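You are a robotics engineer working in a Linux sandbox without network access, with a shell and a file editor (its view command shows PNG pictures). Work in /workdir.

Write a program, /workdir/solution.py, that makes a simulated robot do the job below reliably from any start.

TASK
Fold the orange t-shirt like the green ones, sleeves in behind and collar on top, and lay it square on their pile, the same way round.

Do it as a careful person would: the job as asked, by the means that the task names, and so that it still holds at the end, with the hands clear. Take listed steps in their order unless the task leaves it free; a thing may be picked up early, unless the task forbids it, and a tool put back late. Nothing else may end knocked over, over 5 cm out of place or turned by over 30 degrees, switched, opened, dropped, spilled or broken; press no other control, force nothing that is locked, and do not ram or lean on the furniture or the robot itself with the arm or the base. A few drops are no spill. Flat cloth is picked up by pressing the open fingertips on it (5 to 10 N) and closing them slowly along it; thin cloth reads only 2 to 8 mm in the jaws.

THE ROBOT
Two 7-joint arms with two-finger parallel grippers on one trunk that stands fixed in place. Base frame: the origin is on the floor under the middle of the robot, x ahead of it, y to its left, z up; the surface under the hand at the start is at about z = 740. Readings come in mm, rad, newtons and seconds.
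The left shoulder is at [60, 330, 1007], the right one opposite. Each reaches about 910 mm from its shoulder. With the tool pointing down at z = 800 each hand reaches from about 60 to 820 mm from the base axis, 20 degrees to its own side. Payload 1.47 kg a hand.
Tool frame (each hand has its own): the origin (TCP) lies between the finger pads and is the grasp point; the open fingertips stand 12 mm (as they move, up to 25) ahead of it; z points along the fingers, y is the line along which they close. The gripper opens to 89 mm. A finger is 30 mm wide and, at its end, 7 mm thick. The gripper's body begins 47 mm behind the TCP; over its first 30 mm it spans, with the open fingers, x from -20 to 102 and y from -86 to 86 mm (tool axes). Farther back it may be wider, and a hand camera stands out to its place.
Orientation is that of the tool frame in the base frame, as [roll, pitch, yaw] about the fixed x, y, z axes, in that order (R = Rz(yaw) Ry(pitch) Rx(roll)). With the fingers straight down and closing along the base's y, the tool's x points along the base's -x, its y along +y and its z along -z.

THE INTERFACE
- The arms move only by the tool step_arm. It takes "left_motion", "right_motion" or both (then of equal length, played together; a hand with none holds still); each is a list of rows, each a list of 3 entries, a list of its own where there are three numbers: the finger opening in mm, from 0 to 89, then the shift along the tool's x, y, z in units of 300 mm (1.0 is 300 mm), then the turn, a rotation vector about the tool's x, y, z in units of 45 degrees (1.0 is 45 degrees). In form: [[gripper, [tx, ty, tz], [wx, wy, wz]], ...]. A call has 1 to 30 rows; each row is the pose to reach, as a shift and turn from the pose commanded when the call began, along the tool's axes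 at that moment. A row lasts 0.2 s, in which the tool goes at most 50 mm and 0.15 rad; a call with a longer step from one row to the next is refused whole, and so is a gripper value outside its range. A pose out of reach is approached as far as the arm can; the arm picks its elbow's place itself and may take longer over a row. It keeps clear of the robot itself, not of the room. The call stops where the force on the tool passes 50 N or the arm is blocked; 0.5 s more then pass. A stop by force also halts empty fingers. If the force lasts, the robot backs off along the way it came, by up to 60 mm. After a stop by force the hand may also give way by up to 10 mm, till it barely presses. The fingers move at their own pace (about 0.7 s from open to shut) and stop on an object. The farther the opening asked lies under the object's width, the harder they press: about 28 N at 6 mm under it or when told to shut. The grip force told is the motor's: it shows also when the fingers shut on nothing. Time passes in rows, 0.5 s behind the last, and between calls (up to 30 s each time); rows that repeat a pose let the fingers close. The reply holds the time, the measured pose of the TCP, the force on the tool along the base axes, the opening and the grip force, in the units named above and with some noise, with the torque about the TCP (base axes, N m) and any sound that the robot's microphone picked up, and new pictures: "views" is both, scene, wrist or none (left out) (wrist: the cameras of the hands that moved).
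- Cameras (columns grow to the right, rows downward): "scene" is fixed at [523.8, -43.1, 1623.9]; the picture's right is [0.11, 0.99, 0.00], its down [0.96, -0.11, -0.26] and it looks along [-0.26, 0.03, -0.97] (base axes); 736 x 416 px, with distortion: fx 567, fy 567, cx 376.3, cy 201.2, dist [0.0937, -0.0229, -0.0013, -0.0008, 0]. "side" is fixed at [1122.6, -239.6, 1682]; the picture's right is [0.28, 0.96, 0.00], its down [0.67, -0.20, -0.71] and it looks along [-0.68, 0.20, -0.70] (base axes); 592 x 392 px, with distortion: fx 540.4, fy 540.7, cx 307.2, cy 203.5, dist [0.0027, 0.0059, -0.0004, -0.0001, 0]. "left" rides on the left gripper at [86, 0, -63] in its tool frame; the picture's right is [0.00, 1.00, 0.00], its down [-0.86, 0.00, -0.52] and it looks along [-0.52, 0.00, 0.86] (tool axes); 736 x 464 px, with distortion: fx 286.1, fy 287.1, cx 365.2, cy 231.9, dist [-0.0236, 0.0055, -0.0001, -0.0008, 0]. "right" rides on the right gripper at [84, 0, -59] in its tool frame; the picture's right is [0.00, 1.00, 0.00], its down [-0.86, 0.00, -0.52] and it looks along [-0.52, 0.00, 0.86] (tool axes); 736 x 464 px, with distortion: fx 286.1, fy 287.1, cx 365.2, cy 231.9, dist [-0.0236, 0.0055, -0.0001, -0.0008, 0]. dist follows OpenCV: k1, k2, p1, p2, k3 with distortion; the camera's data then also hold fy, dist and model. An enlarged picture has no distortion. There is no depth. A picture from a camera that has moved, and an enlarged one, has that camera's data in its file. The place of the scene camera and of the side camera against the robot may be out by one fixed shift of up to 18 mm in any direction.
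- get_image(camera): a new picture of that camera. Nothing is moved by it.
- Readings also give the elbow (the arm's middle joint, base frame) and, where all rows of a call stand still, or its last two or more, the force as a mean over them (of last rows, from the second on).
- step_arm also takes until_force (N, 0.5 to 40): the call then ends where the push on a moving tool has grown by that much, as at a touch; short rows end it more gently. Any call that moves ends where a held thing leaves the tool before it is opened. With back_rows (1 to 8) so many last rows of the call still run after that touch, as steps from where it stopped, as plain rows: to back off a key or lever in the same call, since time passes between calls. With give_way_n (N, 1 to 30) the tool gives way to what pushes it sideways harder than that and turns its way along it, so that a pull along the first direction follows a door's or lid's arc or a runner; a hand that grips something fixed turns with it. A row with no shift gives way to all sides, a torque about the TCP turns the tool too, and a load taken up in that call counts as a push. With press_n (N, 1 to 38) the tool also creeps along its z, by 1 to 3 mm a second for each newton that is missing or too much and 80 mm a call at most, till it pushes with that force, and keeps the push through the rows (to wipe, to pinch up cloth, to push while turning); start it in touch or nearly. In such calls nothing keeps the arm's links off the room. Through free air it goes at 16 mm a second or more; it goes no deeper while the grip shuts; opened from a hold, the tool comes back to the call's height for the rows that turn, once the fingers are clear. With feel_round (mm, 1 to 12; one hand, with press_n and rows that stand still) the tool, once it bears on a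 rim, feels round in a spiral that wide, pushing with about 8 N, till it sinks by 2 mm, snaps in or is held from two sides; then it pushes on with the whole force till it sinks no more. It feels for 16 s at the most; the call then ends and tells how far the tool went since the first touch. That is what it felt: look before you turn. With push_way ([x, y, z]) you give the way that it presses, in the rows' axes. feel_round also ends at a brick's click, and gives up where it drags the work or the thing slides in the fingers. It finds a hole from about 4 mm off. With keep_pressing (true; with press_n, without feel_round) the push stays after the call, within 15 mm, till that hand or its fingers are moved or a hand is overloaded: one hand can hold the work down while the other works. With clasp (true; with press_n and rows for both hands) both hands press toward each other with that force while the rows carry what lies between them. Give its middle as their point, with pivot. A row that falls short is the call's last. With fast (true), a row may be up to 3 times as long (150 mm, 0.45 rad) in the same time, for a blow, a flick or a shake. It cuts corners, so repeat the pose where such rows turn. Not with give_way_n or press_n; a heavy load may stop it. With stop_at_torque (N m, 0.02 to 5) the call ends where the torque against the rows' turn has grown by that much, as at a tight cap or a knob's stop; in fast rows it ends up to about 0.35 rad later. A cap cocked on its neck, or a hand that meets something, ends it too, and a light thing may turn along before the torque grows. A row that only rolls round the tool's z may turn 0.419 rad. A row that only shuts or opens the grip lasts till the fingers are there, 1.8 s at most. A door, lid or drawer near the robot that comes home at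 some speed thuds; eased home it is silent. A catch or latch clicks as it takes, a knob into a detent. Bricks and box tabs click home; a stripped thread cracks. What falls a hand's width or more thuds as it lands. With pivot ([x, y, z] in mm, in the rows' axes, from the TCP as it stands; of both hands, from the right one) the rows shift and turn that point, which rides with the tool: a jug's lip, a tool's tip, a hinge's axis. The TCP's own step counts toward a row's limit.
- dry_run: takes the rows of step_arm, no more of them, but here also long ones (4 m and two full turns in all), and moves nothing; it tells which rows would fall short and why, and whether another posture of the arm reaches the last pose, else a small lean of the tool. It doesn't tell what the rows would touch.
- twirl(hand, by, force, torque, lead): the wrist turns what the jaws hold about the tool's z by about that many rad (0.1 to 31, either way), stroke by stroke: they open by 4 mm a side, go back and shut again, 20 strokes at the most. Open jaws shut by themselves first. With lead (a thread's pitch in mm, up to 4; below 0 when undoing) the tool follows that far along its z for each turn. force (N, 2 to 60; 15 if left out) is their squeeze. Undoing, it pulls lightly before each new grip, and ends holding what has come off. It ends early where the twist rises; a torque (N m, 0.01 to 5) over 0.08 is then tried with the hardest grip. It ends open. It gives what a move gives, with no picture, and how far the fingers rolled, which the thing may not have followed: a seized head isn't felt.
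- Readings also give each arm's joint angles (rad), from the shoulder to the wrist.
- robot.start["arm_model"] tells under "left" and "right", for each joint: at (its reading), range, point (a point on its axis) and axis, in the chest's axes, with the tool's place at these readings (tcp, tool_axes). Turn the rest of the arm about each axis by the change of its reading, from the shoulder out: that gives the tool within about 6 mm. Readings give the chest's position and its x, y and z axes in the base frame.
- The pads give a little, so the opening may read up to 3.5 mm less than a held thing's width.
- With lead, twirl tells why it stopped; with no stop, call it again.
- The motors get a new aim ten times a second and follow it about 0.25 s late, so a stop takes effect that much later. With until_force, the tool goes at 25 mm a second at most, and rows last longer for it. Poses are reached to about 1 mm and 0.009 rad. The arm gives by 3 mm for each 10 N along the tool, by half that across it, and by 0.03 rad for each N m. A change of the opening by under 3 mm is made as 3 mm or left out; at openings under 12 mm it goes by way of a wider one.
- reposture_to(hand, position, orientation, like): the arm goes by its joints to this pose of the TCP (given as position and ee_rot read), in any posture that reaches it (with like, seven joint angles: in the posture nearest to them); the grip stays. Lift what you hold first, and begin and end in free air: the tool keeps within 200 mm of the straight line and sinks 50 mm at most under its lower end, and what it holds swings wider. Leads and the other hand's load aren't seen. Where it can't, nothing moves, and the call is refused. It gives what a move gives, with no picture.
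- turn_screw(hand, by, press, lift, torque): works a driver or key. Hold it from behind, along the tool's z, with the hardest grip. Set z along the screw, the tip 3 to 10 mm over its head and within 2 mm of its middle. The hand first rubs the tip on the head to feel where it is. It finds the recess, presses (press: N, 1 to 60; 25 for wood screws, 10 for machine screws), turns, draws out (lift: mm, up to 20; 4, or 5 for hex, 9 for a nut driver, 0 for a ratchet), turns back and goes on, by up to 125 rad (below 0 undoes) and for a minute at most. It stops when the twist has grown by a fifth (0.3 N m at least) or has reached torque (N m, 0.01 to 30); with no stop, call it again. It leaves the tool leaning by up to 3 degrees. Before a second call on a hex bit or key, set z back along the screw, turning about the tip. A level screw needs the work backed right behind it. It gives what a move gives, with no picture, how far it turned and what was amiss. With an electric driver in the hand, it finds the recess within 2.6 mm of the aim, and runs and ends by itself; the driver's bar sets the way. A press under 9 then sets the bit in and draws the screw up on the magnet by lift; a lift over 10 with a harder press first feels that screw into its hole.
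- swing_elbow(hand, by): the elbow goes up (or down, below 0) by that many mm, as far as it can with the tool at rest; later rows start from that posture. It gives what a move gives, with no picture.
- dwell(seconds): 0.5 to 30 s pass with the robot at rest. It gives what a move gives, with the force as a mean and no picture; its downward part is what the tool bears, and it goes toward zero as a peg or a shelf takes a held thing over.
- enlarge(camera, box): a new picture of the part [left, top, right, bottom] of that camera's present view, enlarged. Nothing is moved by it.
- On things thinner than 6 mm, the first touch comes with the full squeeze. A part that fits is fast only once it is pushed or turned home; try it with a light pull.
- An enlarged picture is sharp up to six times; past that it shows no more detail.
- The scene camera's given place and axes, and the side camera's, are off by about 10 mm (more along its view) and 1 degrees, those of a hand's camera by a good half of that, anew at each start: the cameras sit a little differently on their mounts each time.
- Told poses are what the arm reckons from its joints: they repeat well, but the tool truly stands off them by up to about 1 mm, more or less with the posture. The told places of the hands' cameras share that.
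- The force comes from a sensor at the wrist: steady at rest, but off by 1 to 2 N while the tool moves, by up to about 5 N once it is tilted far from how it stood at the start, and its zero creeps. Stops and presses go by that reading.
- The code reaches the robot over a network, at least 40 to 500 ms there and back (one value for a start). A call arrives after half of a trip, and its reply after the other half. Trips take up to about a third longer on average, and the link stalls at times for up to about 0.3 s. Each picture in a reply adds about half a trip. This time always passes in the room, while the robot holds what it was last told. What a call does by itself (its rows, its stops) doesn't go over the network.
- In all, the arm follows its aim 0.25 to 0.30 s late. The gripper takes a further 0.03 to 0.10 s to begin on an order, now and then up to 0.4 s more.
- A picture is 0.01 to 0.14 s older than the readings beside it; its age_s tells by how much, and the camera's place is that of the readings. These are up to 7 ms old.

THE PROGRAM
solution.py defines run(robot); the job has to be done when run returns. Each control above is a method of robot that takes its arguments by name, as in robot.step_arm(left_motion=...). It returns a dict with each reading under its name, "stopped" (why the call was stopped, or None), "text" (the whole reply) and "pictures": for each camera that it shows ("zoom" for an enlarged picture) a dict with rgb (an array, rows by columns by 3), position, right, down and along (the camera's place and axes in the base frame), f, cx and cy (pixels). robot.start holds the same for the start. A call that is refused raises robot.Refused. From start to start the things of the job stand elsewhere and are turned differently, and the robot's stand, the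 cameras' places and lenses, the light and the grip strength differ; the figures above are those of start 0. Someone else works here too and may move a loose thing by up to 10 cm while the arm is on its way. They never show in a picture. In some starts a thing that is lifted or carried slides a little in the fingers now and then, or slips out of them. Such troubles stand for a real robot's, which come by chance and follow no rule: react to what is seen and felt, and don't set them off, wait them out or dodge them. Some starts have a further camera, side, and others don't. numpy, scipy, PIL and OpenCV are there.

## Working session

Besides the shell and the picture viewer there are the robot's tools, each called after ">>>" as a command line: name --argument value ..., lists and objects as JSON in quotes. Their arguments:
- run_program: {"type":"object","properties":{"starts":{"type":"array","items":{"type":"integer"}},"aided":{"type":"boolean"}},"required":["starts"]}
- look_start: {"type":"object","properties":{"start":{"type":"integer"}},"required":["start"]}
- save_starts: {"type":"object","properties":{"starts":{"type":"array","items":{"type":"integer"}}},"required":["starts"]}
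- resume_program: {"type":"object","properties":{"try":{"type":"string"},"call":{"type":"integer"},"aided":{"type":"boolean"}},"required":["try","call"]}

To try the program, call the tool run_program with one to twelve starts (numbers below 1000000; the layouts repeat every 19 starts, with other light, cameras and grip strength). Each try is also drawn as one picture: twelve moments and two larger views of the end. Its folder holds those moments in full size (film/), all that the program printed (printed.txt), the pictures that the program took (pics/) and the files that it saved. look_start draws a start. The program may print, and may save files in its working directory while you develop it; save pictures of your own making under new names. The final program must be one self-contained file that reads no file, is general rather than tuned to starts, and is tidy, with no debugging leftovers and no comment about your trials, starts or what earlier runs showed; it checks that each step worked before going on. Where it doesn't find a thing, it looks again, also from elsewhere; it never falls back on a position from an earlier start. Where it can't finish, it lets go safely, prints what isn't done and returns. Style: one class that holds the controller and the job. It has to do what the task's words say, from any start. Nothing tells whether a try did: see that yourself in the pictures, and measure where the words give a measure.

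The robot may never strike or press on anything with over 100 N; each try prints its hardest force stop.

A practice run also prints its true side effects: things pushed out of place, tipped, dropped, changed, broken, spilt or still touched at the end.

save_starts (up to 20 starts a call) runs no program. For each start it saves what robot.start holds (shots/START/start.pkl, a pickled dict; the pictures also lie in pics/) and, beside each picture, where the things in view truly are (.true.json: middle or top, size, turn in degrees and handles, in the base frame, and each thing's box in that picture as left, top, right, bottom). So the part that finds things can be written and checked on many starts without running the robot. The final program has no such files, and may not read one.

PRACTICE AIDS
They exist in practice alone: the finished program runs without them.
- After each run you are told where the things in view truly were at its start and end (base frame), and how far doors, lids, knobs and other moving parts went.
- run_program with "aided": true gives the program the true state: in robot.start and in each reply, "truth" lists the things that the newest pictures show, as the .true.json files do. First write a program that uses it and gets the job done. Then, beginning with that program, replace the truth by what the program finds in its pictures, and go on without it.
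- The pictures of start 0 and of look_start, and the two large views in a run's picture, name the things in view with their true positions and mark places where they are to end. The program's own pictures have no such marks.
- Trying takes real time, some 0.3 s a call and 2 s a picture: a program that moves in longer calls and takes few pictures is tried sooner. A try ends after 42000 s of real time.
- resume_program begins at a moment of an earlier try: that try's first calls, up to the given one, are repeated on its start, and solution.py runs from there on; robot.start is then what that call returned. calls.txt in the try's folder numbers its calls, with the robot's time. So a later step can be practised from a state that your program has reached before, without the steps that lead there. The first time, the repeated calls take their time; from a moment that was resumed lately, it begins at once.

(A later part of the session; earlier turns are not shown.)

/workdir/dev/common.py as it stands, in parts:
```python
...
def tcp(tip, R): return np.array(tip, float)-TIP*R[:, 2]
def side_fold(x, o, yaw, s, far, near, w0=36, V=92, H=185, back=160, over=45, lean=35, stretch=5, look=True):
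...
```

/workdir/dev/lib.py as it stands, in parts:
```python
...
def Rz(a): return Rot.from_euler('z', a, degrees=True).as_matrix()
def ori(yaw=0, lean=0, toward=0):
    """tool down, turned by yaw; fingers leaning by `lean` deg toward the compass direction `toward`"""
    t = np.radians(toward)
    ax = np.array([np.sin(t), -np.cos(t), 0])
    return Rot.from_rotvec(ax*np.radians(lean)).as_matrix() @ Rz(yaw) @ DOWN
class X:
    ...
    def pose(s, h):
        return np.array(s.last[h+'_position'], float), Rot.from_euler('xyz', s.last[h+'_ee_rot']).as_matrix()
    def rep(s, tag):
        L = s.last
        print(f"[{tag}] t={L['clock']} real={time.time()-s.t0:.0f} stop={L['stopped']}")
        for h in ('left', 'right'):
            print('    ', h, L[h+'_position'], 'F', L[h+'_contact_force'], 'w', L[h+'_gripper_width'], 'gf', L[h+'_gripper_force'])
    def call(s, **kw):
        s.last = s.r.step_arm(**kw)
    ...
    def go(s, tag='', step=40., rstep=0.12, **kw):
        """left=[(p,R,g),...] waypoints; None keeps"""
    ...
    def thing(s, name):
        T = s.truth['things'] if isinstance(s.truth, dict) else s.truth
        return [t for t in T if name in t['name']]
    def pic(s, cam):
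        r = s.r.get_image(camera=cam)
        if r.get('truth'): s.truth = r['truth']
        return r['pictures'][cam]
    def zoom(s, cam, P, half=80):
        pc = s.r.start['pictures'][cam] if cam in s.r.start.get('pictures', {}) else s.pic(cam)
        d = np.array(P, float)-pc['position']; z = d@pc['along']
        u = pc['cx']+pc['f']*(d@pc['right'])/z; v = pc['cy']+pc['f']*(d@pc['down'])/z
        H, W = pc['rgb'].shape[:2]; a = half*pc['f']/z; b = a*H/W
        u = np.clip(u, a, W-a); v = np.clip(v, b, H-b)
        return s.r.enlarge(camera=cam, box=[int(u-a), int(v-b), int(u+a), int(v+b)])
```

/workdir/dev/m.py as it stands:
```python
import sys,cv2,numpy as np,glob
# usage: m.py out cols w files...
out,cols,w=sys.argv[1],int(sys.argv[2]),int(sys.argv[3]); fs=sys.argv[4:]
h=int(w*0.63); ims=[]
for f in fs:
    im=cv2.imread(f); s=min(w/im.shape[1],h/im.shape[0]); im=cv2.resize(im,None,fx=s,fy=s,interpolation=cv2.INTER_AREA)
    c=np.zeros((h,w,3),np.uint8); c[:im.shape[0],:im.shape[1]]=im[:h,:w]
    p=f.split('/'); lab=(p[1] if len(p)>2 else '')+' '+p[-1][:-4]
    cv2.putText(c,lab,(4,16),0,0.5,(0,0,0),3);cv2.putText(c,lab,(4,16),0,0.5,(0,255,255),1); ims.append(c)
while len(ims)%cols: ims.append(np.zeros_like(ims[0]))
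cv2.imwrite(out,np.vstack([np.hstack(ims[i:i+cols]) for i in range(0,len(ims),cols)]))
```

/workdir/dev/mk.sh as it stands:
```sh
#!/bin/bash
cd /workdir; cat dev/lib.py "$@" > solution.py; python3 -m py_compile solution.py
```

>>> run_program --starts '[7]' --aided true

```text
start 7: the program ran to its end; ended at 26 s after 13 calls; force stops 0; side effects: none; picture: runs/003_start7/film.png
truly, at the start (base frame, mm): orange t-shirt middle [470.0, 42.0, 742.0], its own corners (two of the hem, then the upper outer ends) [[230.0, 196.0, 742.0], [248.0, -137.0, 742.0], [598.0, -204.0, 743.0], [571.0, 300.0, 743.0]], the middle of its top edge [673.0, 52.0, 742.0], 100% lying open; folded green t-shirt middle [387.0, -375.0, 771.0], turned -80.0 degrees; folded green t-shirt middle [398.0, -363.0, 750.0], turned -83.0 degrees
truly, at the end (base frame, mm): orange t-shirt middle [471.0, 71.0, 744.0], its own corners (two of the hem, then the upper outer ends) [[235.0, 116.0, 742.0], [252.0, -82.0, 742.0], [605.0, -140.0, 742.0], [574.0, 57.0, 741.0]], the middle of its top edge [668.0, 119.0, 742.0], 79% lying open; folded green t-shirt middle [387.0, -375.0, 771.0], turned -80.0 degrees; folded green t-shirt middle [398.0, -363.0, 750.0], turned -83.0 degrees
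[239.   29.5   0. ] 2.9677463854654706
[pre] t=1.6 real=1 stop=None
     left [600.3, 249.8, 950.4] F [-0.1, 0.0, 0.1] w 50.0 gf 0.1
     right [300.0, -100.0, 950.1] F [-0.1, 0.1, -0.1] w 50.0 gf 0.1
[above] t=4.3 real=9 stop=None
     left [638.5, 141.4, 767.6] F [0.2, -0.4, 0.9] w 35.9 gf 0.1
     right [255.8, 122.7, 768.0] F [0.8, 0.2, 0.8] w 35.9 gf 0.1
[pinch] t=8.7 real=66 stop=None
     left [639.2, 140.6, 767.3] F [-0.8, -0.4, 7.1] w 3.6 gf 19.6
     right [256.7, 123.9, 767.7] F [0.2, 0.3, 6.7] w 4.4 gf 22.0
[lift] t=11.9 real=108 stop=None
     left [649.7, -2.4, 943.7] F [-1.0, -0.2, -0.3] w 3.6 gf 20.1
     right [260.8, -23.4, 945.0] F [1.2, 0.1, 0.1] w 4.0 gf 20.5
[half] t=14.2 real=138 stop=None
     left [642.2, 99.4, 854.7] F [-0.5, 0.2, 0.1] w 3.6 gf 20.0
     right [255.5, 79.1, 855.6] F [0.5, -0.4, 0.1] w 4.0 gf 20.9
[lay] t=16.9 real=172 stop=None
     left [637.9, 201.3, 772.4] F [-0.6, -0.3, 0.3] w 3.6 gf 19.5
     right [250.6, 181.4, 770.9] F [1.2, -0.1, 0.1] w 4.0 gf 21.0
[open] t=18.5 real=188 stop=None
     left [638.2, 201.7, 772.3] F [0.3, 0.2, 0.0] w 19.6 gf 0.1
     right [250.6, 181.5, 771.1] F [0.0, 0.1, 0.1] w 19.9 gf 0.0
[away] t=21.8 real=198 stop=None
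     left [635.1, 254.5, 886.4] F [0.1, 0.0, 0.1] w 19.6 gf 0.1
     right [247.7, 234.4, 887.2] F [0.3, 0.4, -0.1] w 19.9 gf 0.2
[{'name': 'orange t-shirt', 'centre': [471.0, 71.0, 744.0], 'corners': [[233.0, 177.0, 756.0], [252.0, -82.0, 742.0], [605.0, -140.0, 742.0], [651.0, 204.0, 750.0]], 'top_z': 760.0, 'own_corners': [[235.0, 116.0, 742.0], [252.0, -82.0, 742.0], [605.0, -140.0, 742.0], [574.0, 57.0, 741.0]], 'lies_open': 0.79, 'neck': [668.0, 119.0, 742.0]}]
[clear] t=26.1 real=203 stop=None
     left [450.0, 419.9, 1000.5] F [0.1, -0.1, 0.1] w 49.6 gf 0.0
     right [351.1, -298.7, 999.3] F [0.2, -0.9, -0.2] w 50.0 gf 0.1
[{'name': 'orange t-shirt', 'centre': [471.0, 71.0, 744.0], 'corners': [[233.0, 177.0, 756.0], [252.0, -82.0, 742.0], [605.0, -140.0, 742.0], [651.0, 204.0, 750.0]], 'top_z': 760.0, 'own_corners': [[235.0, 116.0, 742.0], [252.0, -82.0, 742.0], [605.0, -140.0, 742.0], [574.0, 57.0, 741.0]], 'lies_open': 0.79, 'neck': [668.0, 119.0, 742.0]}]
```

```bash
cd /workdir; P=runs/003_start7/pics; ls $P/*.png | xargs -n1 basename | tr '\n' ' '; python3 dev/m.py viz/a.png 3 640 $(ls $P/*zoom.png) $(ls $P/*scene.png | tail -n +2)
```

```text
000_left.png 000_right.png 000_scene.png 000_side.png 003_left.png 003_right.png 003_scene.png 004_left.png 004_right.png 004_scene.png 005_zoom.png 006_left.png 006_right.png 006_scene.png 007_zoom.png 008_left.png 008_right.png 008_scene.png 009_zoom.png 011_left.png 011_right.png 011_scene.png 012_zoom.png 013_left.png 013_right.png 013_scene.png 
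```

View /workdir/viz/a.png

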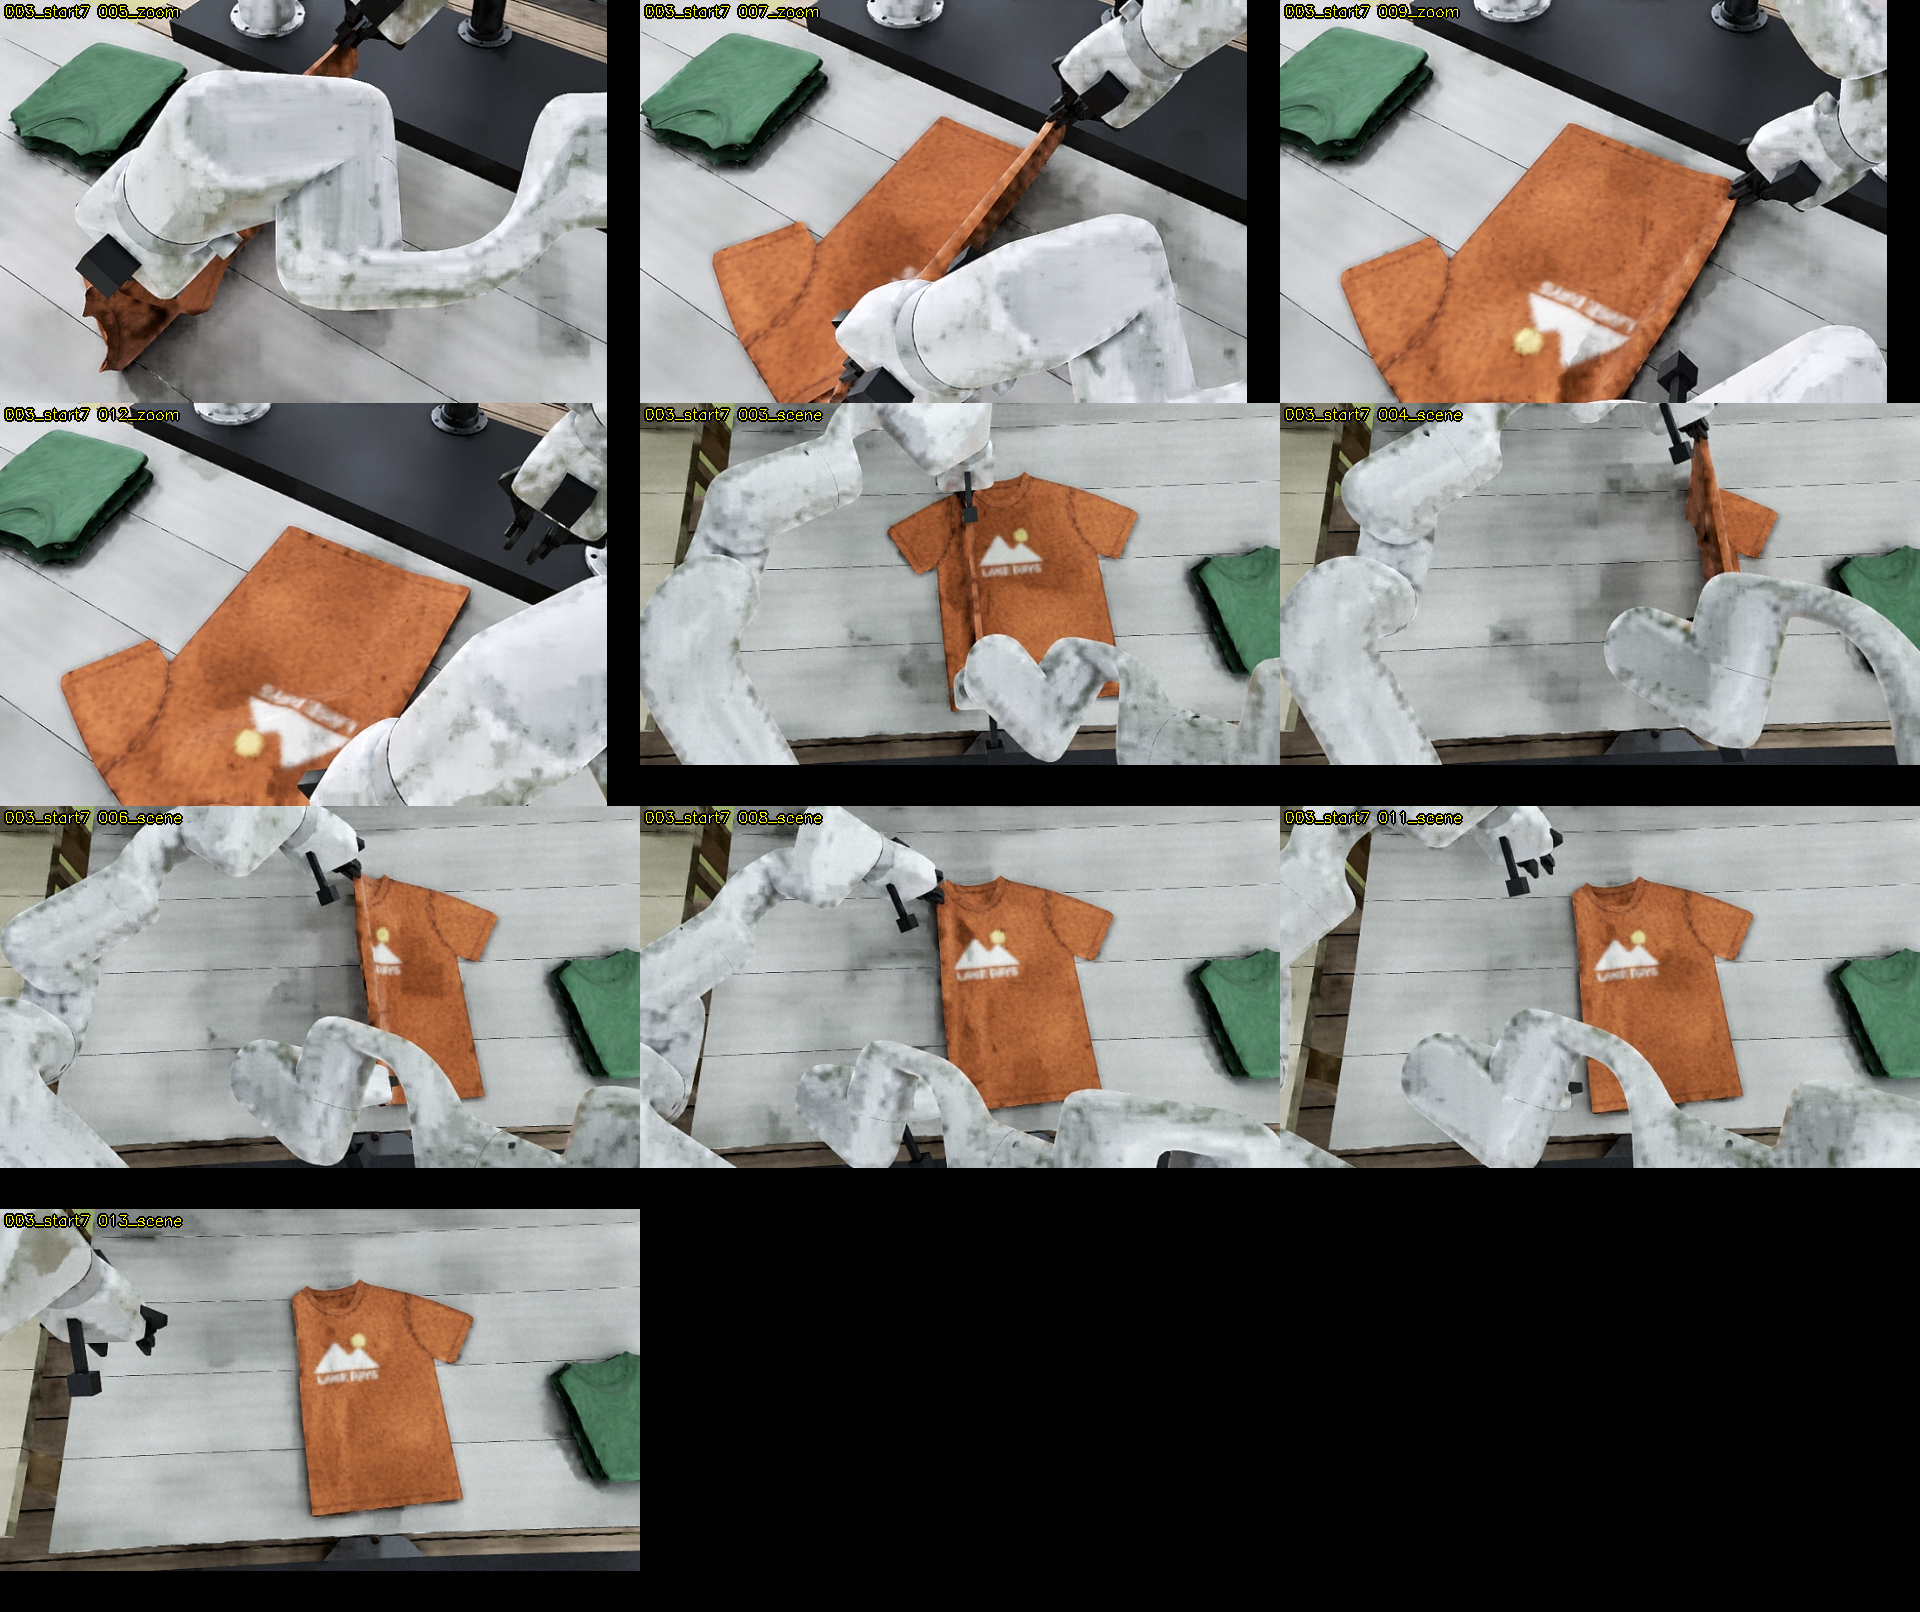

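```bash
cd /workdir; cat > dev/e3.py <<'E'
def run(robot):
    x = X(robot)
    x.pic('scene')
    t = x.thing('orange')[0]; c = np.array(t['own_corners'])
    nk = np.array(t['neck']); d = nk-c[1]; yaw = np.degrees(np.arctan2(d[1], d[0])-np.arctan2(166.5, 435))
    o = c[1]+Rz(yaw)@[0, 166.5, 0]; o[2] = 0
    print(o, yaw)
    x.go('pre', right=([600, -150, 950], None, 50), left=([300, 150, 950], None, 50))
    side_fold(x, o, yaw, -1, 'right', 'left', over=35)
    x.go('clear', left=([450, 420, 1000], ori(0), 50), right=([450, -300, 1000], ori(0), 50), views='both')
    x.zoom('side', o+[220, -40, 745], 280)
    print(x.thing('orange'))
    # how close can the hands come?
    x.go('turn', left=([450, 250, 950], ori(-90), 50), right=([450, -150, 950], ori(90), 50), views='both')
    print(x.last['text'])
    for lean in (0, 10, 20, 30):
        args = {}
        for h, s in (('left', 1), ('right', -1)):
            p0, R0 = x.pose(h); R = ori(-90*s, lean, -90*s)
            args[h+'_motion'] = [[50, (R0.T@(tcp([450, 50+s*d, 900], R)-p0)/300).tolist(), (Rot.from_matrix(R0.T@R).as_rotvec()/(np.pi/4)).tolist()] for d in range(140, 30, -10)]
        print(lean, robot.dry_run(**args)['text'])
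E
dev/mk.sh dev/common.py dev/e3.py; cat runs/003_start7/calls.txt
```

```text
1 1.6 s step_arm
2 4.3 s step_arm
3 8.7 s step_arm
4 11.9 s step_arm
5 12.1 s enlarge
6 14.2 s step_arm
7 14.4 s enlarge
8 16.9 s step_arm
9 17.1 s enlarge
10 18.5 s step_arm
11 21.8 s step_arm
12 21.9 s enlarge
13 26.1 s step_arm
```

>>> resume_program --try "003_start7" --call 13 --aided true

```text
start 7: the program ran to its end; ended at 55 s after 25 calls; force stops 0; side effects: none; picture: runs/004_start7/film.png
truly, at the start (base frame, mm): orange t-shirt middle [470.0, 42.0, 742.0], its own corners (two of the hem, then the upper outer ends) [[230.0, 196.0, 742.0], [248.0, -137.0, 742.0], [598.0, -204.0, 743.0], [571.0, 300.0, 743.0]], the middle of its top edge [673.0, 52.0, 742.0], 100% lying open; folded green t-shirt middle [387.0, -375.0, 771.0], turned -80.0 degrees; folded green t-shirt middle [398.0, -363.0, 750.0], turned -83.0 degrees
truly, at the end (base frame, mm): orange t-shirt middle [470.0, 68.0, 744.0], its own corners (two of the hem, then the upper outer ends) [[233.0, 110.0, 742.0], [254.0, -90.0, 742.0], [605.0, -140.0, 742.0], [573.0, 56.0, 741.0]], the middle of its top edge [667.0, 119.0, 742.0], 79% lying open; folded green t-shirt middle [387.0, -375.0, 771.0], turned -80.0 degrees; folded green t-shirt middle [398.0, -363.0, 750.0], turned -83.0 degrees
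2, 0.01]
left_gripper_width: 50.0
left_gripper_force: 0.0
left_joint angles: [2.381, -2.019, -0.625, 2.152, -1.496, 2.59, -3.06]
left_elbow: [286.1, 502.8, 918.1]
left hand out of reach, approached as far as the arm can: row 11 (row 11: joint 2, 7 at its end (1 is at the shoulder); short by 12.0 mm and 0.122 rad)
right_position: [449.8, -181.6, 960.5]
right_ee_rot: [3.142, -0.002, -1.908]
right_contact_force: [0.5, -0.4, 0.2]
right_wrist_torque: [0.07, 0.09, 0.01]
right_gripper_width: 50.0
right_gripper_force: 0.1
right_joint angles: [2.281, -1.573, -1.025, 2.107, -1.271, 2.035, -3.06]
right_elbow: [285.0, -523.0, 1034.0]
left joints allow a turn about the tool's z of: [0.0, -6.283]
right joints allow a turn about the tool's z of: [6.283, 0.0]
chest position: [-0.2, 0.1, 1007.0]
chest axes: [[1.0, -0.0001, 0.0001], [0.0001, 1.0, 0.0], [-0.0001, 0.0, 1.0]]
0 left hand would fall short: row 1, 2, 3, 4, 5, 6, 7, 8, 9, 10, 11 (row 1: joint 2, 7 at its end (1 is at the shoulder); short by 110.0 mm and 0.454 rad; another posture of the arm reaches the last pose)
right hand would fall short: row 1, 2, 3, 4, 5, 6, 7, 8, 9, 10, 11 (row 1: joint 7 at its end (1 is at the shoulder); short by 68.0 mm and 0.244 rad; another posture of the arm reaches the last pose)
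10 left hand would fall short: row 1, 2, 3, 4, 5, 6, 7, 8, 9, 10, 11 (row 1: joint 2, 7 at its end (1 is at the shoulder); short by 106.0 mm and 0.471 rad; another posture of the arm reaches the last pose)
right hand would fall short: row 1, 2, 3, 4, 5, 6, 7, 8, 9, 10, 11 (row 1: joint 2, 7 at its end (1 is at the shoulder); short by 69.0 mm and 0.279 rad; another posture of the arm reaches the last pose)
20 left hand would fall short: row 1, 2, 3, 4, 5, 6, 7, 8, 9, 10, 11 (row 1: joint 2, 7 at its end (1 is at the shoulder); short by 104.0 mm and 0.576 rad; another posture of the arm reaches the last pose)
right hand would fall short: row 1, 2, 3, 4, 5, 6, 7, 8, 9, 10, 11 (row 1: joint 2, 7 at its end (1 is at the shoulder); short by 68.0 mm and 0.367 rad; another posture of the arm reaches the last pose)
30 left hand would fall short: row 1, 2, 3, 4, 5, 6, 7, 8, 9, 10, 11 (row 1: joint 2, 7 at its end (1 is at the shoulder); short by 102.0 mm and 0.698 rad; another posture of the arm reaches the last pose)
right hand would fall short: row 1, 2, 3, 4, 5, 6, 7, 8, 9, 10, 11 (row 1: joint 2, 7 at its end (1 is at the shoulder); short by 69.0 mm and 0.489 rad; another posture of the arm reaches the last pose)
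```

```bash
cd /workdir; P=runs/004_start7/pics; head -60 runs/004_start7/printed.txt; python3 dev/m.py viz/a.png 3 640 $(ls $P/*zoom.png) $(ls $P/*scene.png | tail -n +2)
```

```text
[237.9  83.9   0. ] 4.8438047729153855
[pre] t=29.2 real=2 stop=None
     left [300.8, 149.7, 949.8] F [0.2, 0.1, 0.0] w 49.6 gf 0.1
     right [599.9, -151.5, 950.0] F [-0.4, -0.4, 0.1] w 50.0 gf 0.0
[above] t=31.3 real=4 stop=None
     left [268.5, -6.0, 860.2] F [0.0, 0.3, 0.2] w 35.5 gf 0.1
     right [642.9, 2.5, 870.9] F [0.1, -0.4, 0.0] w 35.9 gf 0.1
[pinch] t=35.6 real=9 stop=None
     left [269.0, -5.5, 811.6] F [0.1, 0.2, 0.2] w 0.0 gf 20.2
     right [643.6, 2.5, 815.5] F [0.5, -0.1, 0.0] w 0.0 gf 22.6
[lift] t=36.5 real=11 stop=None
     left [267.8, -1.5, 805.0] F [0.0, 0.0, 0.0] w 0.0 gf 20.7
     right [644.2, 9.6, 811.8] F [0.3, -0.1, -0.1] w 0.0 gf 22.5
[half] t=39.4 real=16 stop=None
     left [260.9, 41.8, 856.3] F [-0.2, 0.1, 0.1] w 0.0 gf 20.3
     right [647.7, 76.4, 855.3] F [-0.1, 0.0, -0.3] w 0.0 gf 22.9
[lay] t=42.8 real=26 stop=None
     left [269.5, -54.3, 770.3] F [0.0, 0.0, 0.2] w 0.0 gf 20.4
     right [655.9, -23.1, 772.6] F [0.1, -0.3, -1.0] w 0.0 gf 22.9
[open] t=44.4 real=37 stop=None
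     left [269.5, -54.4, 770.8] F [0.4, 0.5, 1.8] w 19.9 gf 0.1
     right [655.8, -23.1, 772.5] F [0.1, -0.2, -1.0] w 19.9 gf 0.1
[away] t=47.6 real=48 stop=None
     left [274.2, -107.9, 886.1] F [0.1, 0.4, -0.3] w 19.9 gf 0.1
     right [660.7, -75.5, 886.8] F [-0.3, 0.2, -0.6] w 19.9 gf 0.0
[{'name': 'orange t-shirt', 'centre': [470.0, 68.0, 744.0], 'corners': [[230.0, 170.0, 756.0], [254.0, -90.0, 742.0], [605.0, -140.0, 742.0], [648.0, 204.0, 750.0]], 'top_z': 760.0, 'own_corners': [[233.0, 110.0, 742.0], [254.0, -90.0, 742.0], [605.0, -140.0, 742.0], [573.0, 56.0, 741.0]], 'lies_open': 0.79, 'neck': [667.0, 119.0, 742.0]}]
[clear] t=51.4 real=53 stop=None
     left [449.6, 418.8, 1001.6] F [0.0, 0.1, 0.2] w 50.0 gf 0.1
     right [449.8, -299.7, 999.8] F [0.4, -0.4, -0.3] w 50.0 gf 0.0
[{'name': 'orange t-shirt', 'centre': [470.0, 68.0, 744.0], 'corners': [[230.0, 170.0, 756.0], [254.0, -90.0, 742.0], [605.0, -140.0, 742.0], [648.0, 204.0, 750.0]], 'top_z': 760.0, 'own_corners': [[233.0, 110.0, 742.0], [254.0, -90.0, 742.0], [605.0, -140.0, 742.0], [573.0, 56.0, 741.0]], 'lies_open': 0.79, 'neck': [667.0, 119.0, 742.0]}]
[turn] t=54.4 real=57 stop=None
     left [448.5, 297.0, 965.1] F [-0.2, 0.4, 0.1] w 50.0 gf 0.0
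     right [449.8, -181.6, 960.5] F [0.5, -0.4, 0.2] w 50.0 gf 0.1
clock: 54.4
left_position: [448.5, 297.0, 965.1]
left_ee_rot: [3.142, -0.005, 2.025]
left_contact_force: [-0.2, 0.4, 0.1]
left_wrist_torque: [-0.04, -0.02, 0.01]
left_gripper_width: 50.0
left_gripper_force: 0.0
left_joint angles: [2.381, -2.019, -0.625, 2.152, -1.496, 2.59, -3.06]
left_elbow: [286.1, 502.8, 918.1]
left hand out of reach, approached as far as the arm can: row 11 (row 11: joint 2, 7 at its end (1 is at the shoulder); short by 12.0 mm and 0.122 rad)
right_position: [449.8, -181.6, 960.5]
right_ee_rot: [3.142, -0.002, -1.908]
right_contact_force: [0.5, -0.4, 0.2]
right_wrist_torque: [0.07, 0.09, 0.01]
right_gripper_width: 50.0
right_gripper_force: 0.1
right_joint angles: [2.281, -1.573, -1.025, 2.107, -1.271, 2.035, -3.06]
right_elbow: [285.0, -523.0, 1034.0]
left joints allow a turn about the tool's z of: [0.0, -6.283]
right joints allow a turn about the tool's z of: [6.283, 0.0]
chest position: [-0.2, 0.1, 1007.0]
chest axes: [[1.0, -0.0001, 0.0001], [0.0001, 1.0, 0.0], [-0.0001, 0.0, 1.0]]
0 left hand would fall short: row 1, 2, 3, 4, 5, 6, 7, 8, 9, 10, 11 (row 1: joint 2, 7 at its end (1 is at the shoulder); short by 110.0 mm and 0.454 rad; another posture of the arm reaches the last pose)
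right hand would fall short: row 1, 2, 3, 4, 5, 6, 7, 8, 9, 10, 11 (row 1: joint 7 at its end (1 is at the shoulder); short by 68.0 mm and 0.244 rad; another posture of the arm reaches the last pose)
10 left hand would fall short: row 1, 2, 3, 4, 5, 6, 7, 8, 9, 10, 11 (row 1: joint 2, 7 at its end (1 is at the shoulder); short by 106.0 mm and 0.471 rad; another posture of the arm reaches the last pose)
right hand would fall short: row 1, 2, 3, 4, 5, 6, 7, 8, 9, 10, 11 (row 1: joint 2, 7 at its end (1 is at the shoulder); short by 69.0 mm and 0.279 rad; another posture of the arm reaches the last pose)
20 left hand would fall short: row 1, 2, 3, 4, 5, 6, 7, 8, 9, 10, 11 (row 1: joint 2, 7 at its end (1 is at the shoulder); short by 104.0 mm and 0.576 rad; another posture of the arm reaches the last pose)
```

View /workdir/viz/a.png

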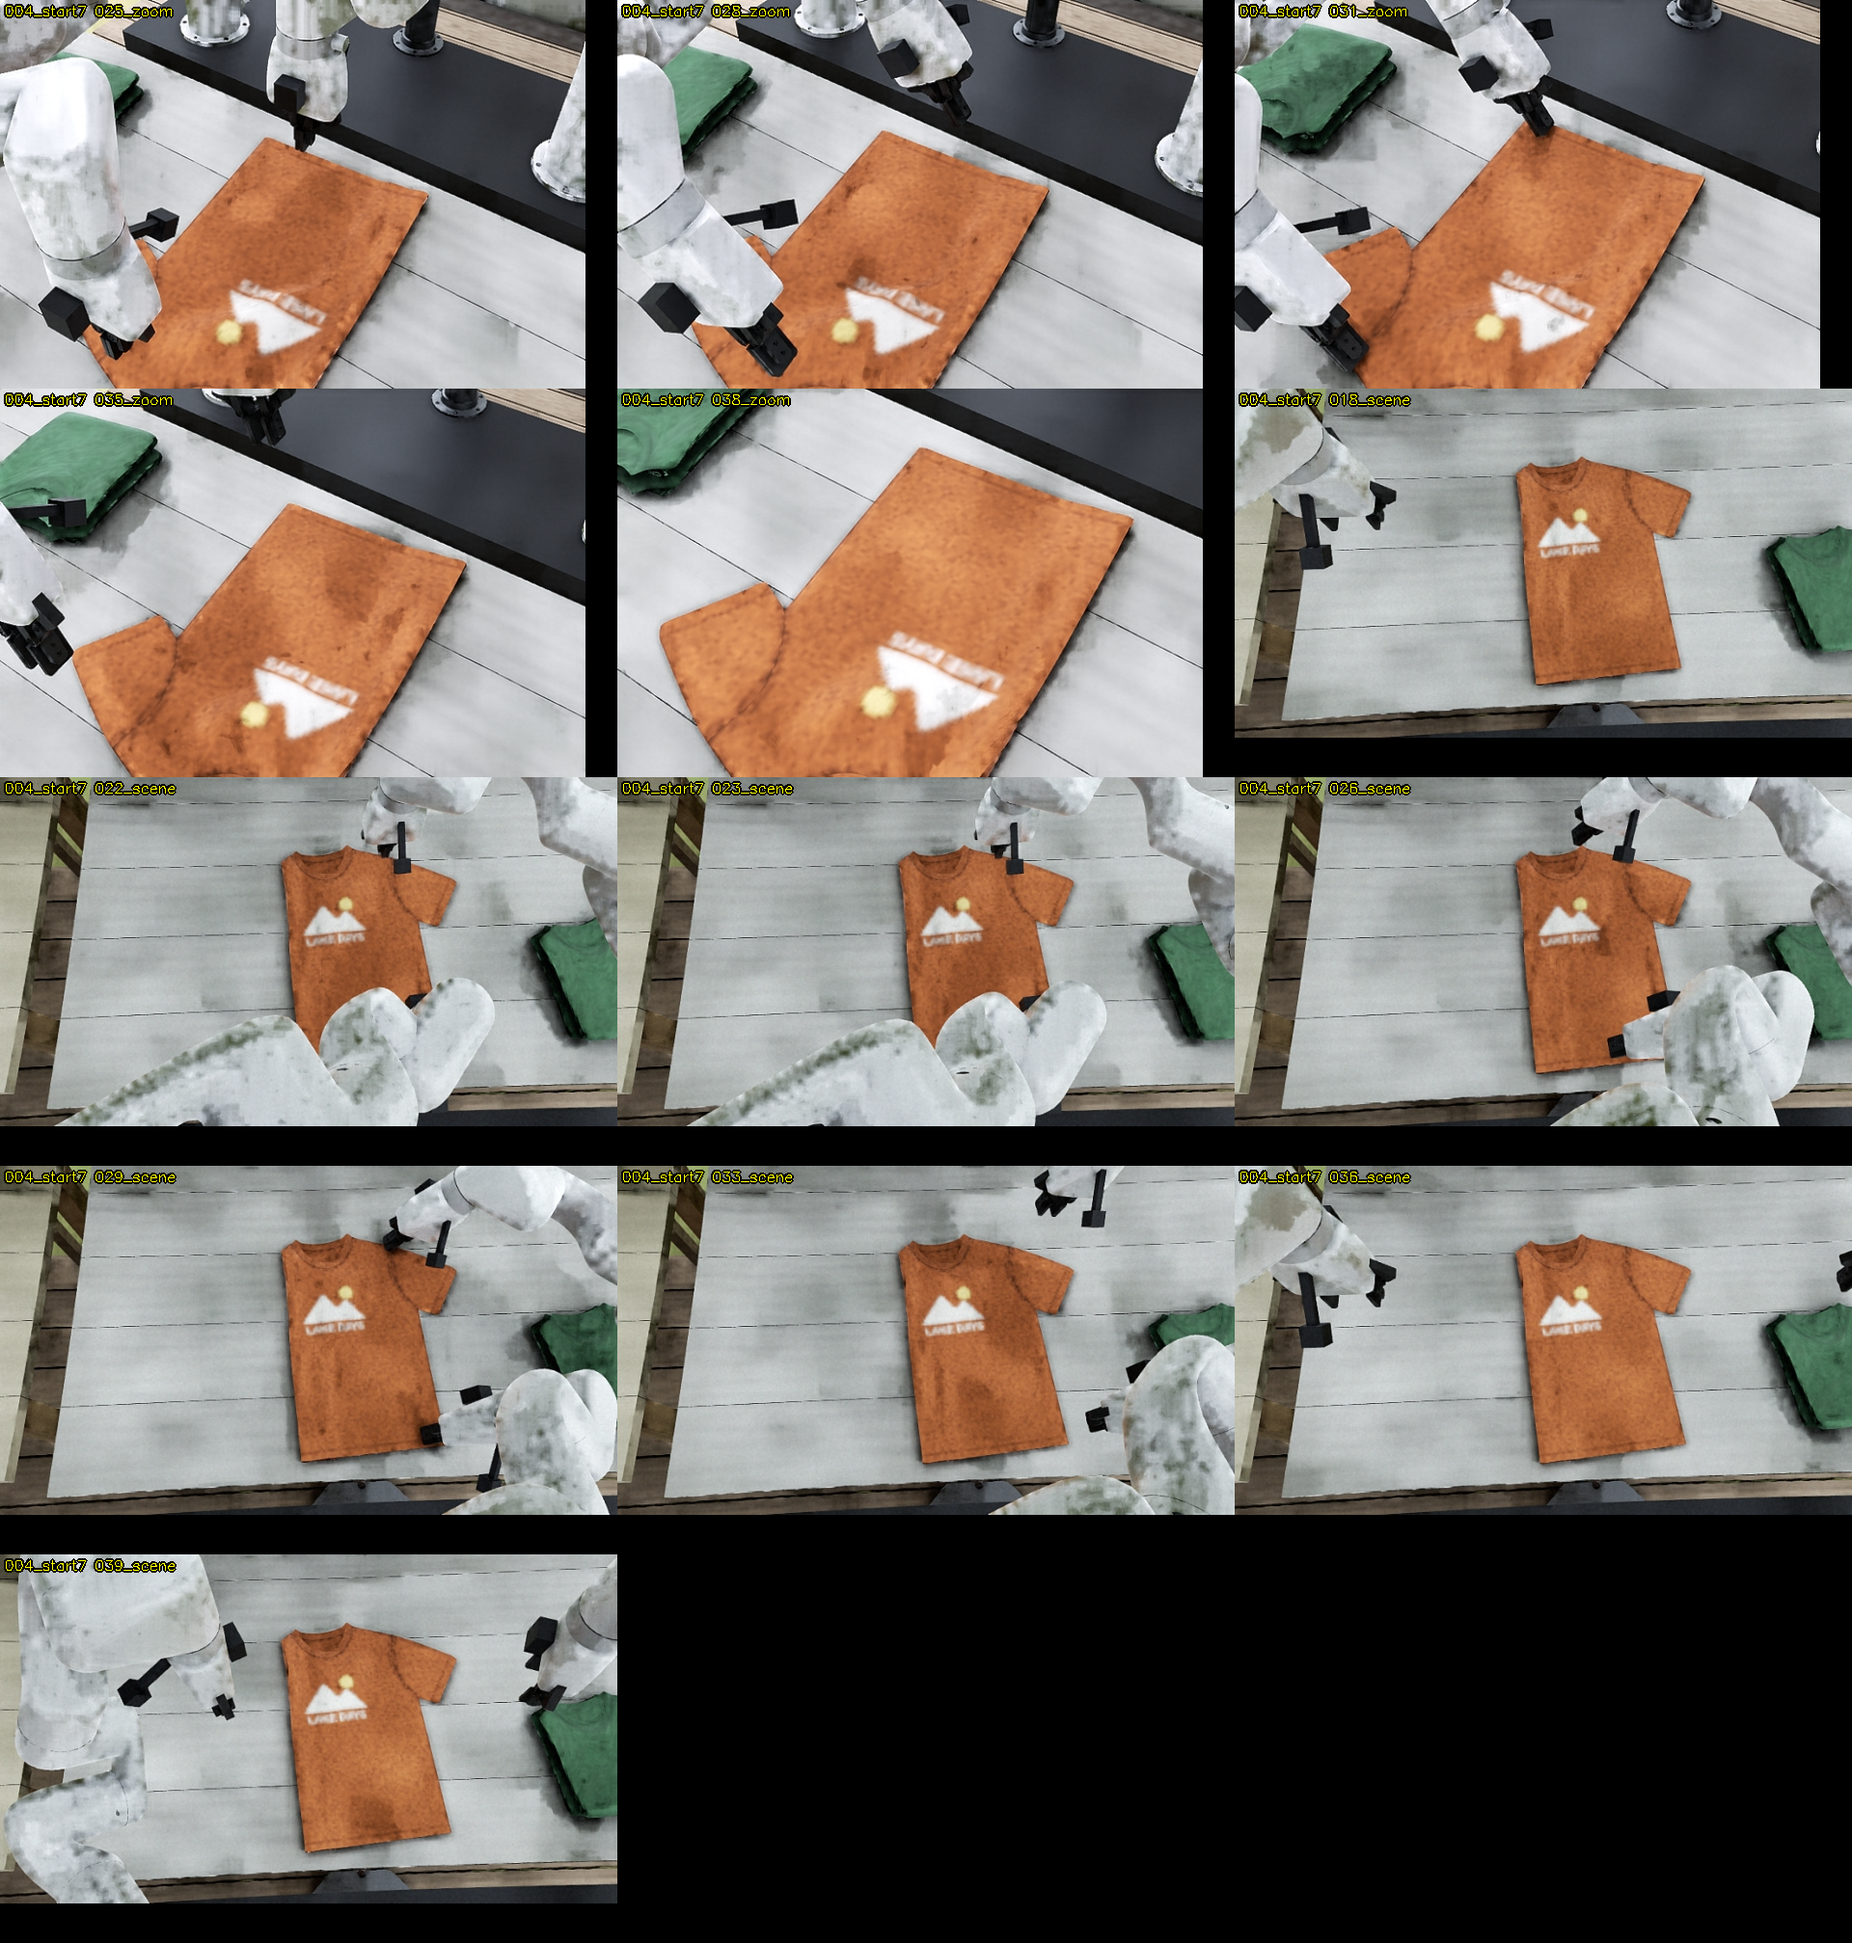

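```bash
cd /workdir; python3 - <<'E'
s=open('dev/lib.py').read()
s=s.replace("""L[h+'_gripper_force'])
""","""L[h+'_gripper_force'], 'q', L[h+'_joint angles'], 'elb', L[h+'_elbow'])
        for l in L['text'].split('\\n'):
            if not l.startswith(('left_', 'right_', 'clock', 'chest')) and 'joints allow' not in l: print('     !!', l)
""")
open('dev/lib.py','w').write(s)
E
cat > dev/e3.py <<'E'
def run(robot):
    x = X(robot); x.rep('start')
    x.go('pre', right=([600, -150, 950], None, 50), left=([300, 150, 950], None, 50))
    R0 = ori(4.8)
    x.go('above', left=[([268.5, -6, 860], R0, 36), ([268.5, -6, 790], R0, 36)], right=[([649, 26, 860], R0, 36), ([649, 26, 790], R0, 36)], views='scene')
    x.pic('side')
    x.go('down', left=[([268.5, -6, 790], R0, 36)], right=[([649, 26, 790], R0, 36)], views='scene')
    x.pic('side')
    print(robot.swing_elbow(hand='right', by=150)['text'])
    print(robot.swing_elbow(hand='left', by=150)['text'])
    x.pic('side')
E
dev/mk.sh dev/common.py dev/e3.py
```

```text
(no output)
```

>>> resume_program --try "003_start7" --call 13 --aided true

```text
start 7: the program ran to its end; ended at 34 s after 8 calls; force stops 0; side effects: none; picture: runs/005_start7/film.png
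truly, at the start (base frame, mm): orange t-shirt middle [470.0, 42.0, 742.0], its own corners (two of the hem, then the upper outer ends) [[230.0, 196.0, 742.0], [248.0, -137.0, 742.0], [598.0, -204.0, 743.0], [571.0, 300.0, 743.0]], the middle of its top edge [673.0, 52.0, 742.0], 100% lying open; folded green t-shirt middle [387.0, -375.0, 771.0], turned -80.0 degrees; folded green t-shirt middle [398.0, -363.0, 750.0], turned -83.0 degrees
truly, at the end (base frame, mm): orange t-shirt middle [471.0, 71.0, 744.0], its own corners (two of the hem, then the upper outer ends) [[235.0, 116.0, 742.0], [252.0, -82.0, 742.0], [605.0, -140.0, 742.0], [574.0, 57.0, 741.0]], the middle of its top edge [668.0, 119.0, 742.0], 79% lying open; folded green t-shirt middle [398.0, -363.0, 750.0], turned -83.0 degrees; folded green t-shirt middle [387.0, -375.0, 771.0], turned -80.0 degrees
 [270.1, -5.9, 859.9] F [0.0, 0.0, 0.0] w 35.5 gf 0.1 q [2.168, -0.188, -1.154, 2.459, -0.246, 0.778, -1.861] elb [118.8, 330.9, 1299.0]
     right [643.3, 2.1, 872.2] F [-0.2, -0.4, 0.1] w 35.9 gf 0.1 q [3.063, -1.321, -1.632, 1.054, -1.325, 1.642, -2.234] elb [348.0, -299.9, 1076.0]
     !! right hand out of reach, approached as far as the arm can: row 6 (row 6: joint 1 at its end (1 is at the shoulder); short by 27.0 mm and 0.017 rad)
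[down] t=32.0 real=6 stop=None
     left [268.5, -5.9, 836.2] F [0.1, 0.2, 0.1] w 35.5 gf 0.1 q [2.232, -0.077, -1.218, 2.489, -0.122, 0.682, -1.943] elb [102.0, 303.0, 1301.0]
     right [644.7, 3.8, 861.9] F [0.2, -0.4, -0.1] w 35.9 gf 0.0 q [3.067, -1.335, -1.642, 1.054, -1.332, 1.627, -2.232] elb [349.0, -299.0, 1072.0]
     !! right hand out of reach, approached as far as the arm can: row 1 (row 1: joint 1 at its end (1 is at the shoulder); short by 18.0 mm and 0.0 rad)
clock: 33.0
left_position: [268.3, -5.9, 836.2]
left_ee_rot: [3.14, 0.003, -3.052]
left_contact_force: [0.0, 0.3, 0.3]
left_wrist_torque: [-0.04, 0.01, 0.0]
left_gripper_width: 35.5
left_gripper_force: 0.1
left_joint angles: [2.231, -0.079, -1.218, 2.491, -0.124, 0.682, -1.943]
left_elbow: [102.1, 303.9, 1301.1]
right_position: [644.7, 3.8, 861.9]
right_ee_rot: [-3.14, 0.0, -3.073]
right_contact_force: [0.3, -0.3, 0.0]
right_wrist_torque: [0.04, 0.04, 0.0]
right_gripper_width: 35.9
right_gripper_force: 0.0
right_joint angles: [3.067, -1.335, -1.642, 1.054, -1.332, 1.627, -2.232]
right_elbow: [349.0, -299.0, 1072.0]
right hand out of reach, approached as far as the arm can: row 1
chest position: [-0.1, 0.1, 1007.0]
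chest axes: [[1.0, 0.0, 0.0], [0.0, 1.0, 0.0], [0.0, 0.0, 1.0]]
clock: 33.9
left_position: [268.4, -5.9, 836.2]
left_ee_rot: [3.138, 0.003, -3.052]
left_contact_force: [0.0, 0.3, 0.1]
left_wrist_torque: [-0.04, -0.01, 0.0]
left_gripper_width: 35.5
left_gripper_force: 0.1
left_joint angles: [2.231, -0.079, -1.218, 2.491, -0.124, 0.682, -1.943]
left_elbow: [102.1, 303.9, 1301.1]
left hand out of reach, approached as far as the arm can: row 1
right_position: [644.7, 3.8, 861.9]
right_ee_rot: [-3.14, 0.0, -3.073]
right_contact_force: [0.4, -0.1, 0.0]
right_wrist_torque: [0.01, 0.08, 0.01]
right_gripper_width: 35.9
right_gripper_force: 0.1
right_joint angles: [3.067, -1.335, -1.642, 1.054, -1.332, 1.627, -2.232]
right_elbow: [349.0, -299.0, 1072.0]
chest position: [-0.1, 0.1, 1007.0]
chest axes: [[1.0, 0.0, 0.0], [0.0, 1.0, 0.0], [0.0, 0.0, 1.0]]
```

```bash
cd /workdir; cat runs/005_start7/printed.txt | head -40
```

```text
[start] t=26.1 real=0 stop=None
     left [450.1, 419.4, 1000.6] F [0.1, -0.1, 0.1] w 49.6 gf 0.1 q [1.377, -1.021, -1.103, 2.126, -0.866, 1.627, -2.628] elb [60.0, 572.1, 1180.0]
     right [350.9, -298.6, 999.6] F [0.2, -0.9, -0.2] w 50.0 gf 0.0 q [1.182, -0.981, -0.757, 2.464, -0.607, 1.515, -2.409] elb [9.1, -549.1, 1201.8]
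[pre] t=29.1 real=2 stop=None
     left [300.7, 150.0, 949.7] F [0.1, 0.1, 0.1] w 49.6 gf 0.1 q [1.611, -0.867, -0.805, 2.574, -0.602, 1.306, -1.943] elb [105.9, 528.0, 1224.1]
     right [599.6, -151.3, 949.0] F [0.0, -0.3, -0.3] w 50.0 gf 0.1 q [2.581, -0.642, -1.981, 1.618, -0.607, 1.29, -2.442] elb [249.0, -390.9, 1229.0]
[above] t=31.0 real=4 stop=None
     left [270.1, -5.9, 859.9] F [0.0, 0.0, 0.0] w 35.5 gf 0.1 q [2.168, -0.188, -1.154, 2.459, -0.246, 0.778, -1.861] elb [118.8, 330.9, 1299.0]
     right [643.3, 2.1, 872.2] F [-0.2, -0.4, 0.1] w 35.9 gf 0.1 q [3.063, -1.321, -1.632, 1.054, -1.325, 1.642, -2.234] elb [348.0, -299.9, 1076.0]
     !! right hand out of reach, approached as far as the arm can: row 6 (row 6: joint 1 at its end (1 is at the shoulder); short by 27.0 mm and 0.017 rad)
[down] t=32.0 real=6 stop=None
     left [268.5, -5.9, 836.2] F [0.1, 0.2, 0.1] w 35.5 gf 0.1 q [2.232, -0.077, -1.218, 2.489, -0.122, 0.682, -1.943] elb [102.0, 303.0, 1301.0]
     right [644.7, 3.8, 861.9] F [0.2, -0.4, -0.1] w 35.9 gf 0.0 q [3.067, -1.335, -1.642, 1.054, -1.332, 1.627, -2.232] elb [349.0, -299.0, 1072.0]
     !! right hand out of reach, approached as far as the arm can: row 1 (row 1: joint 1 at its end (1 is at the shoulder); short by 18.0 mm and 0.0 rad)
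clock: 33.0
left_position: [268.3, -5.9, 836.2]
left_ee_rot: [3.14, 0.003, -3.052]
left_contact_force: [0.0, 0.3, 0.3]
left_wrist_torque: [-0.04, 0.01, 0.0]
left_gripper_width: 35.5
left_gripper_force: 0.1
left_joint angles: [2.231, -0.079, -1.218, 2.491, -0.124, 0.682, -1.943]
left_elbow: [102.1, 303.9, 1301.1]
right_position: [644.7, 3.8, 861.9]
right_ee_rot: [-3.14, 0.0, -3.073]
right_contact_force: [0.3, -0.3, 0.0]
right_wrist_torque: [0.04, 0.04, 0.0]
right_gripper_width: 35.9
right_gripper_force: 0.0
right_joint angles: [3.067, -1.335, -1.642, 1.054, -1.332, 1.627, -2.232]
right_elbow: [349.0, -299.0, 1072.0]
right hand out of reach, approached as far as the arm can: row 1
chest position: [-0.1, 0.1, 1007.0]
chest axes: [[1.0, 0.0, 0.0], [0.0, 1.0, 0.0], [0.0, 0.0, 1.0]]
clock: 33.9
left_position: [268.4, -5.9, 836.2]
left_ee_rot: [3.138, 0.003, -3.052]
left_contact_force: [0.0, 0.3, 0.1]
left_wrist_torque: [-0.04, -0.01, 0.0]
left_gripper_width: 35.5
```

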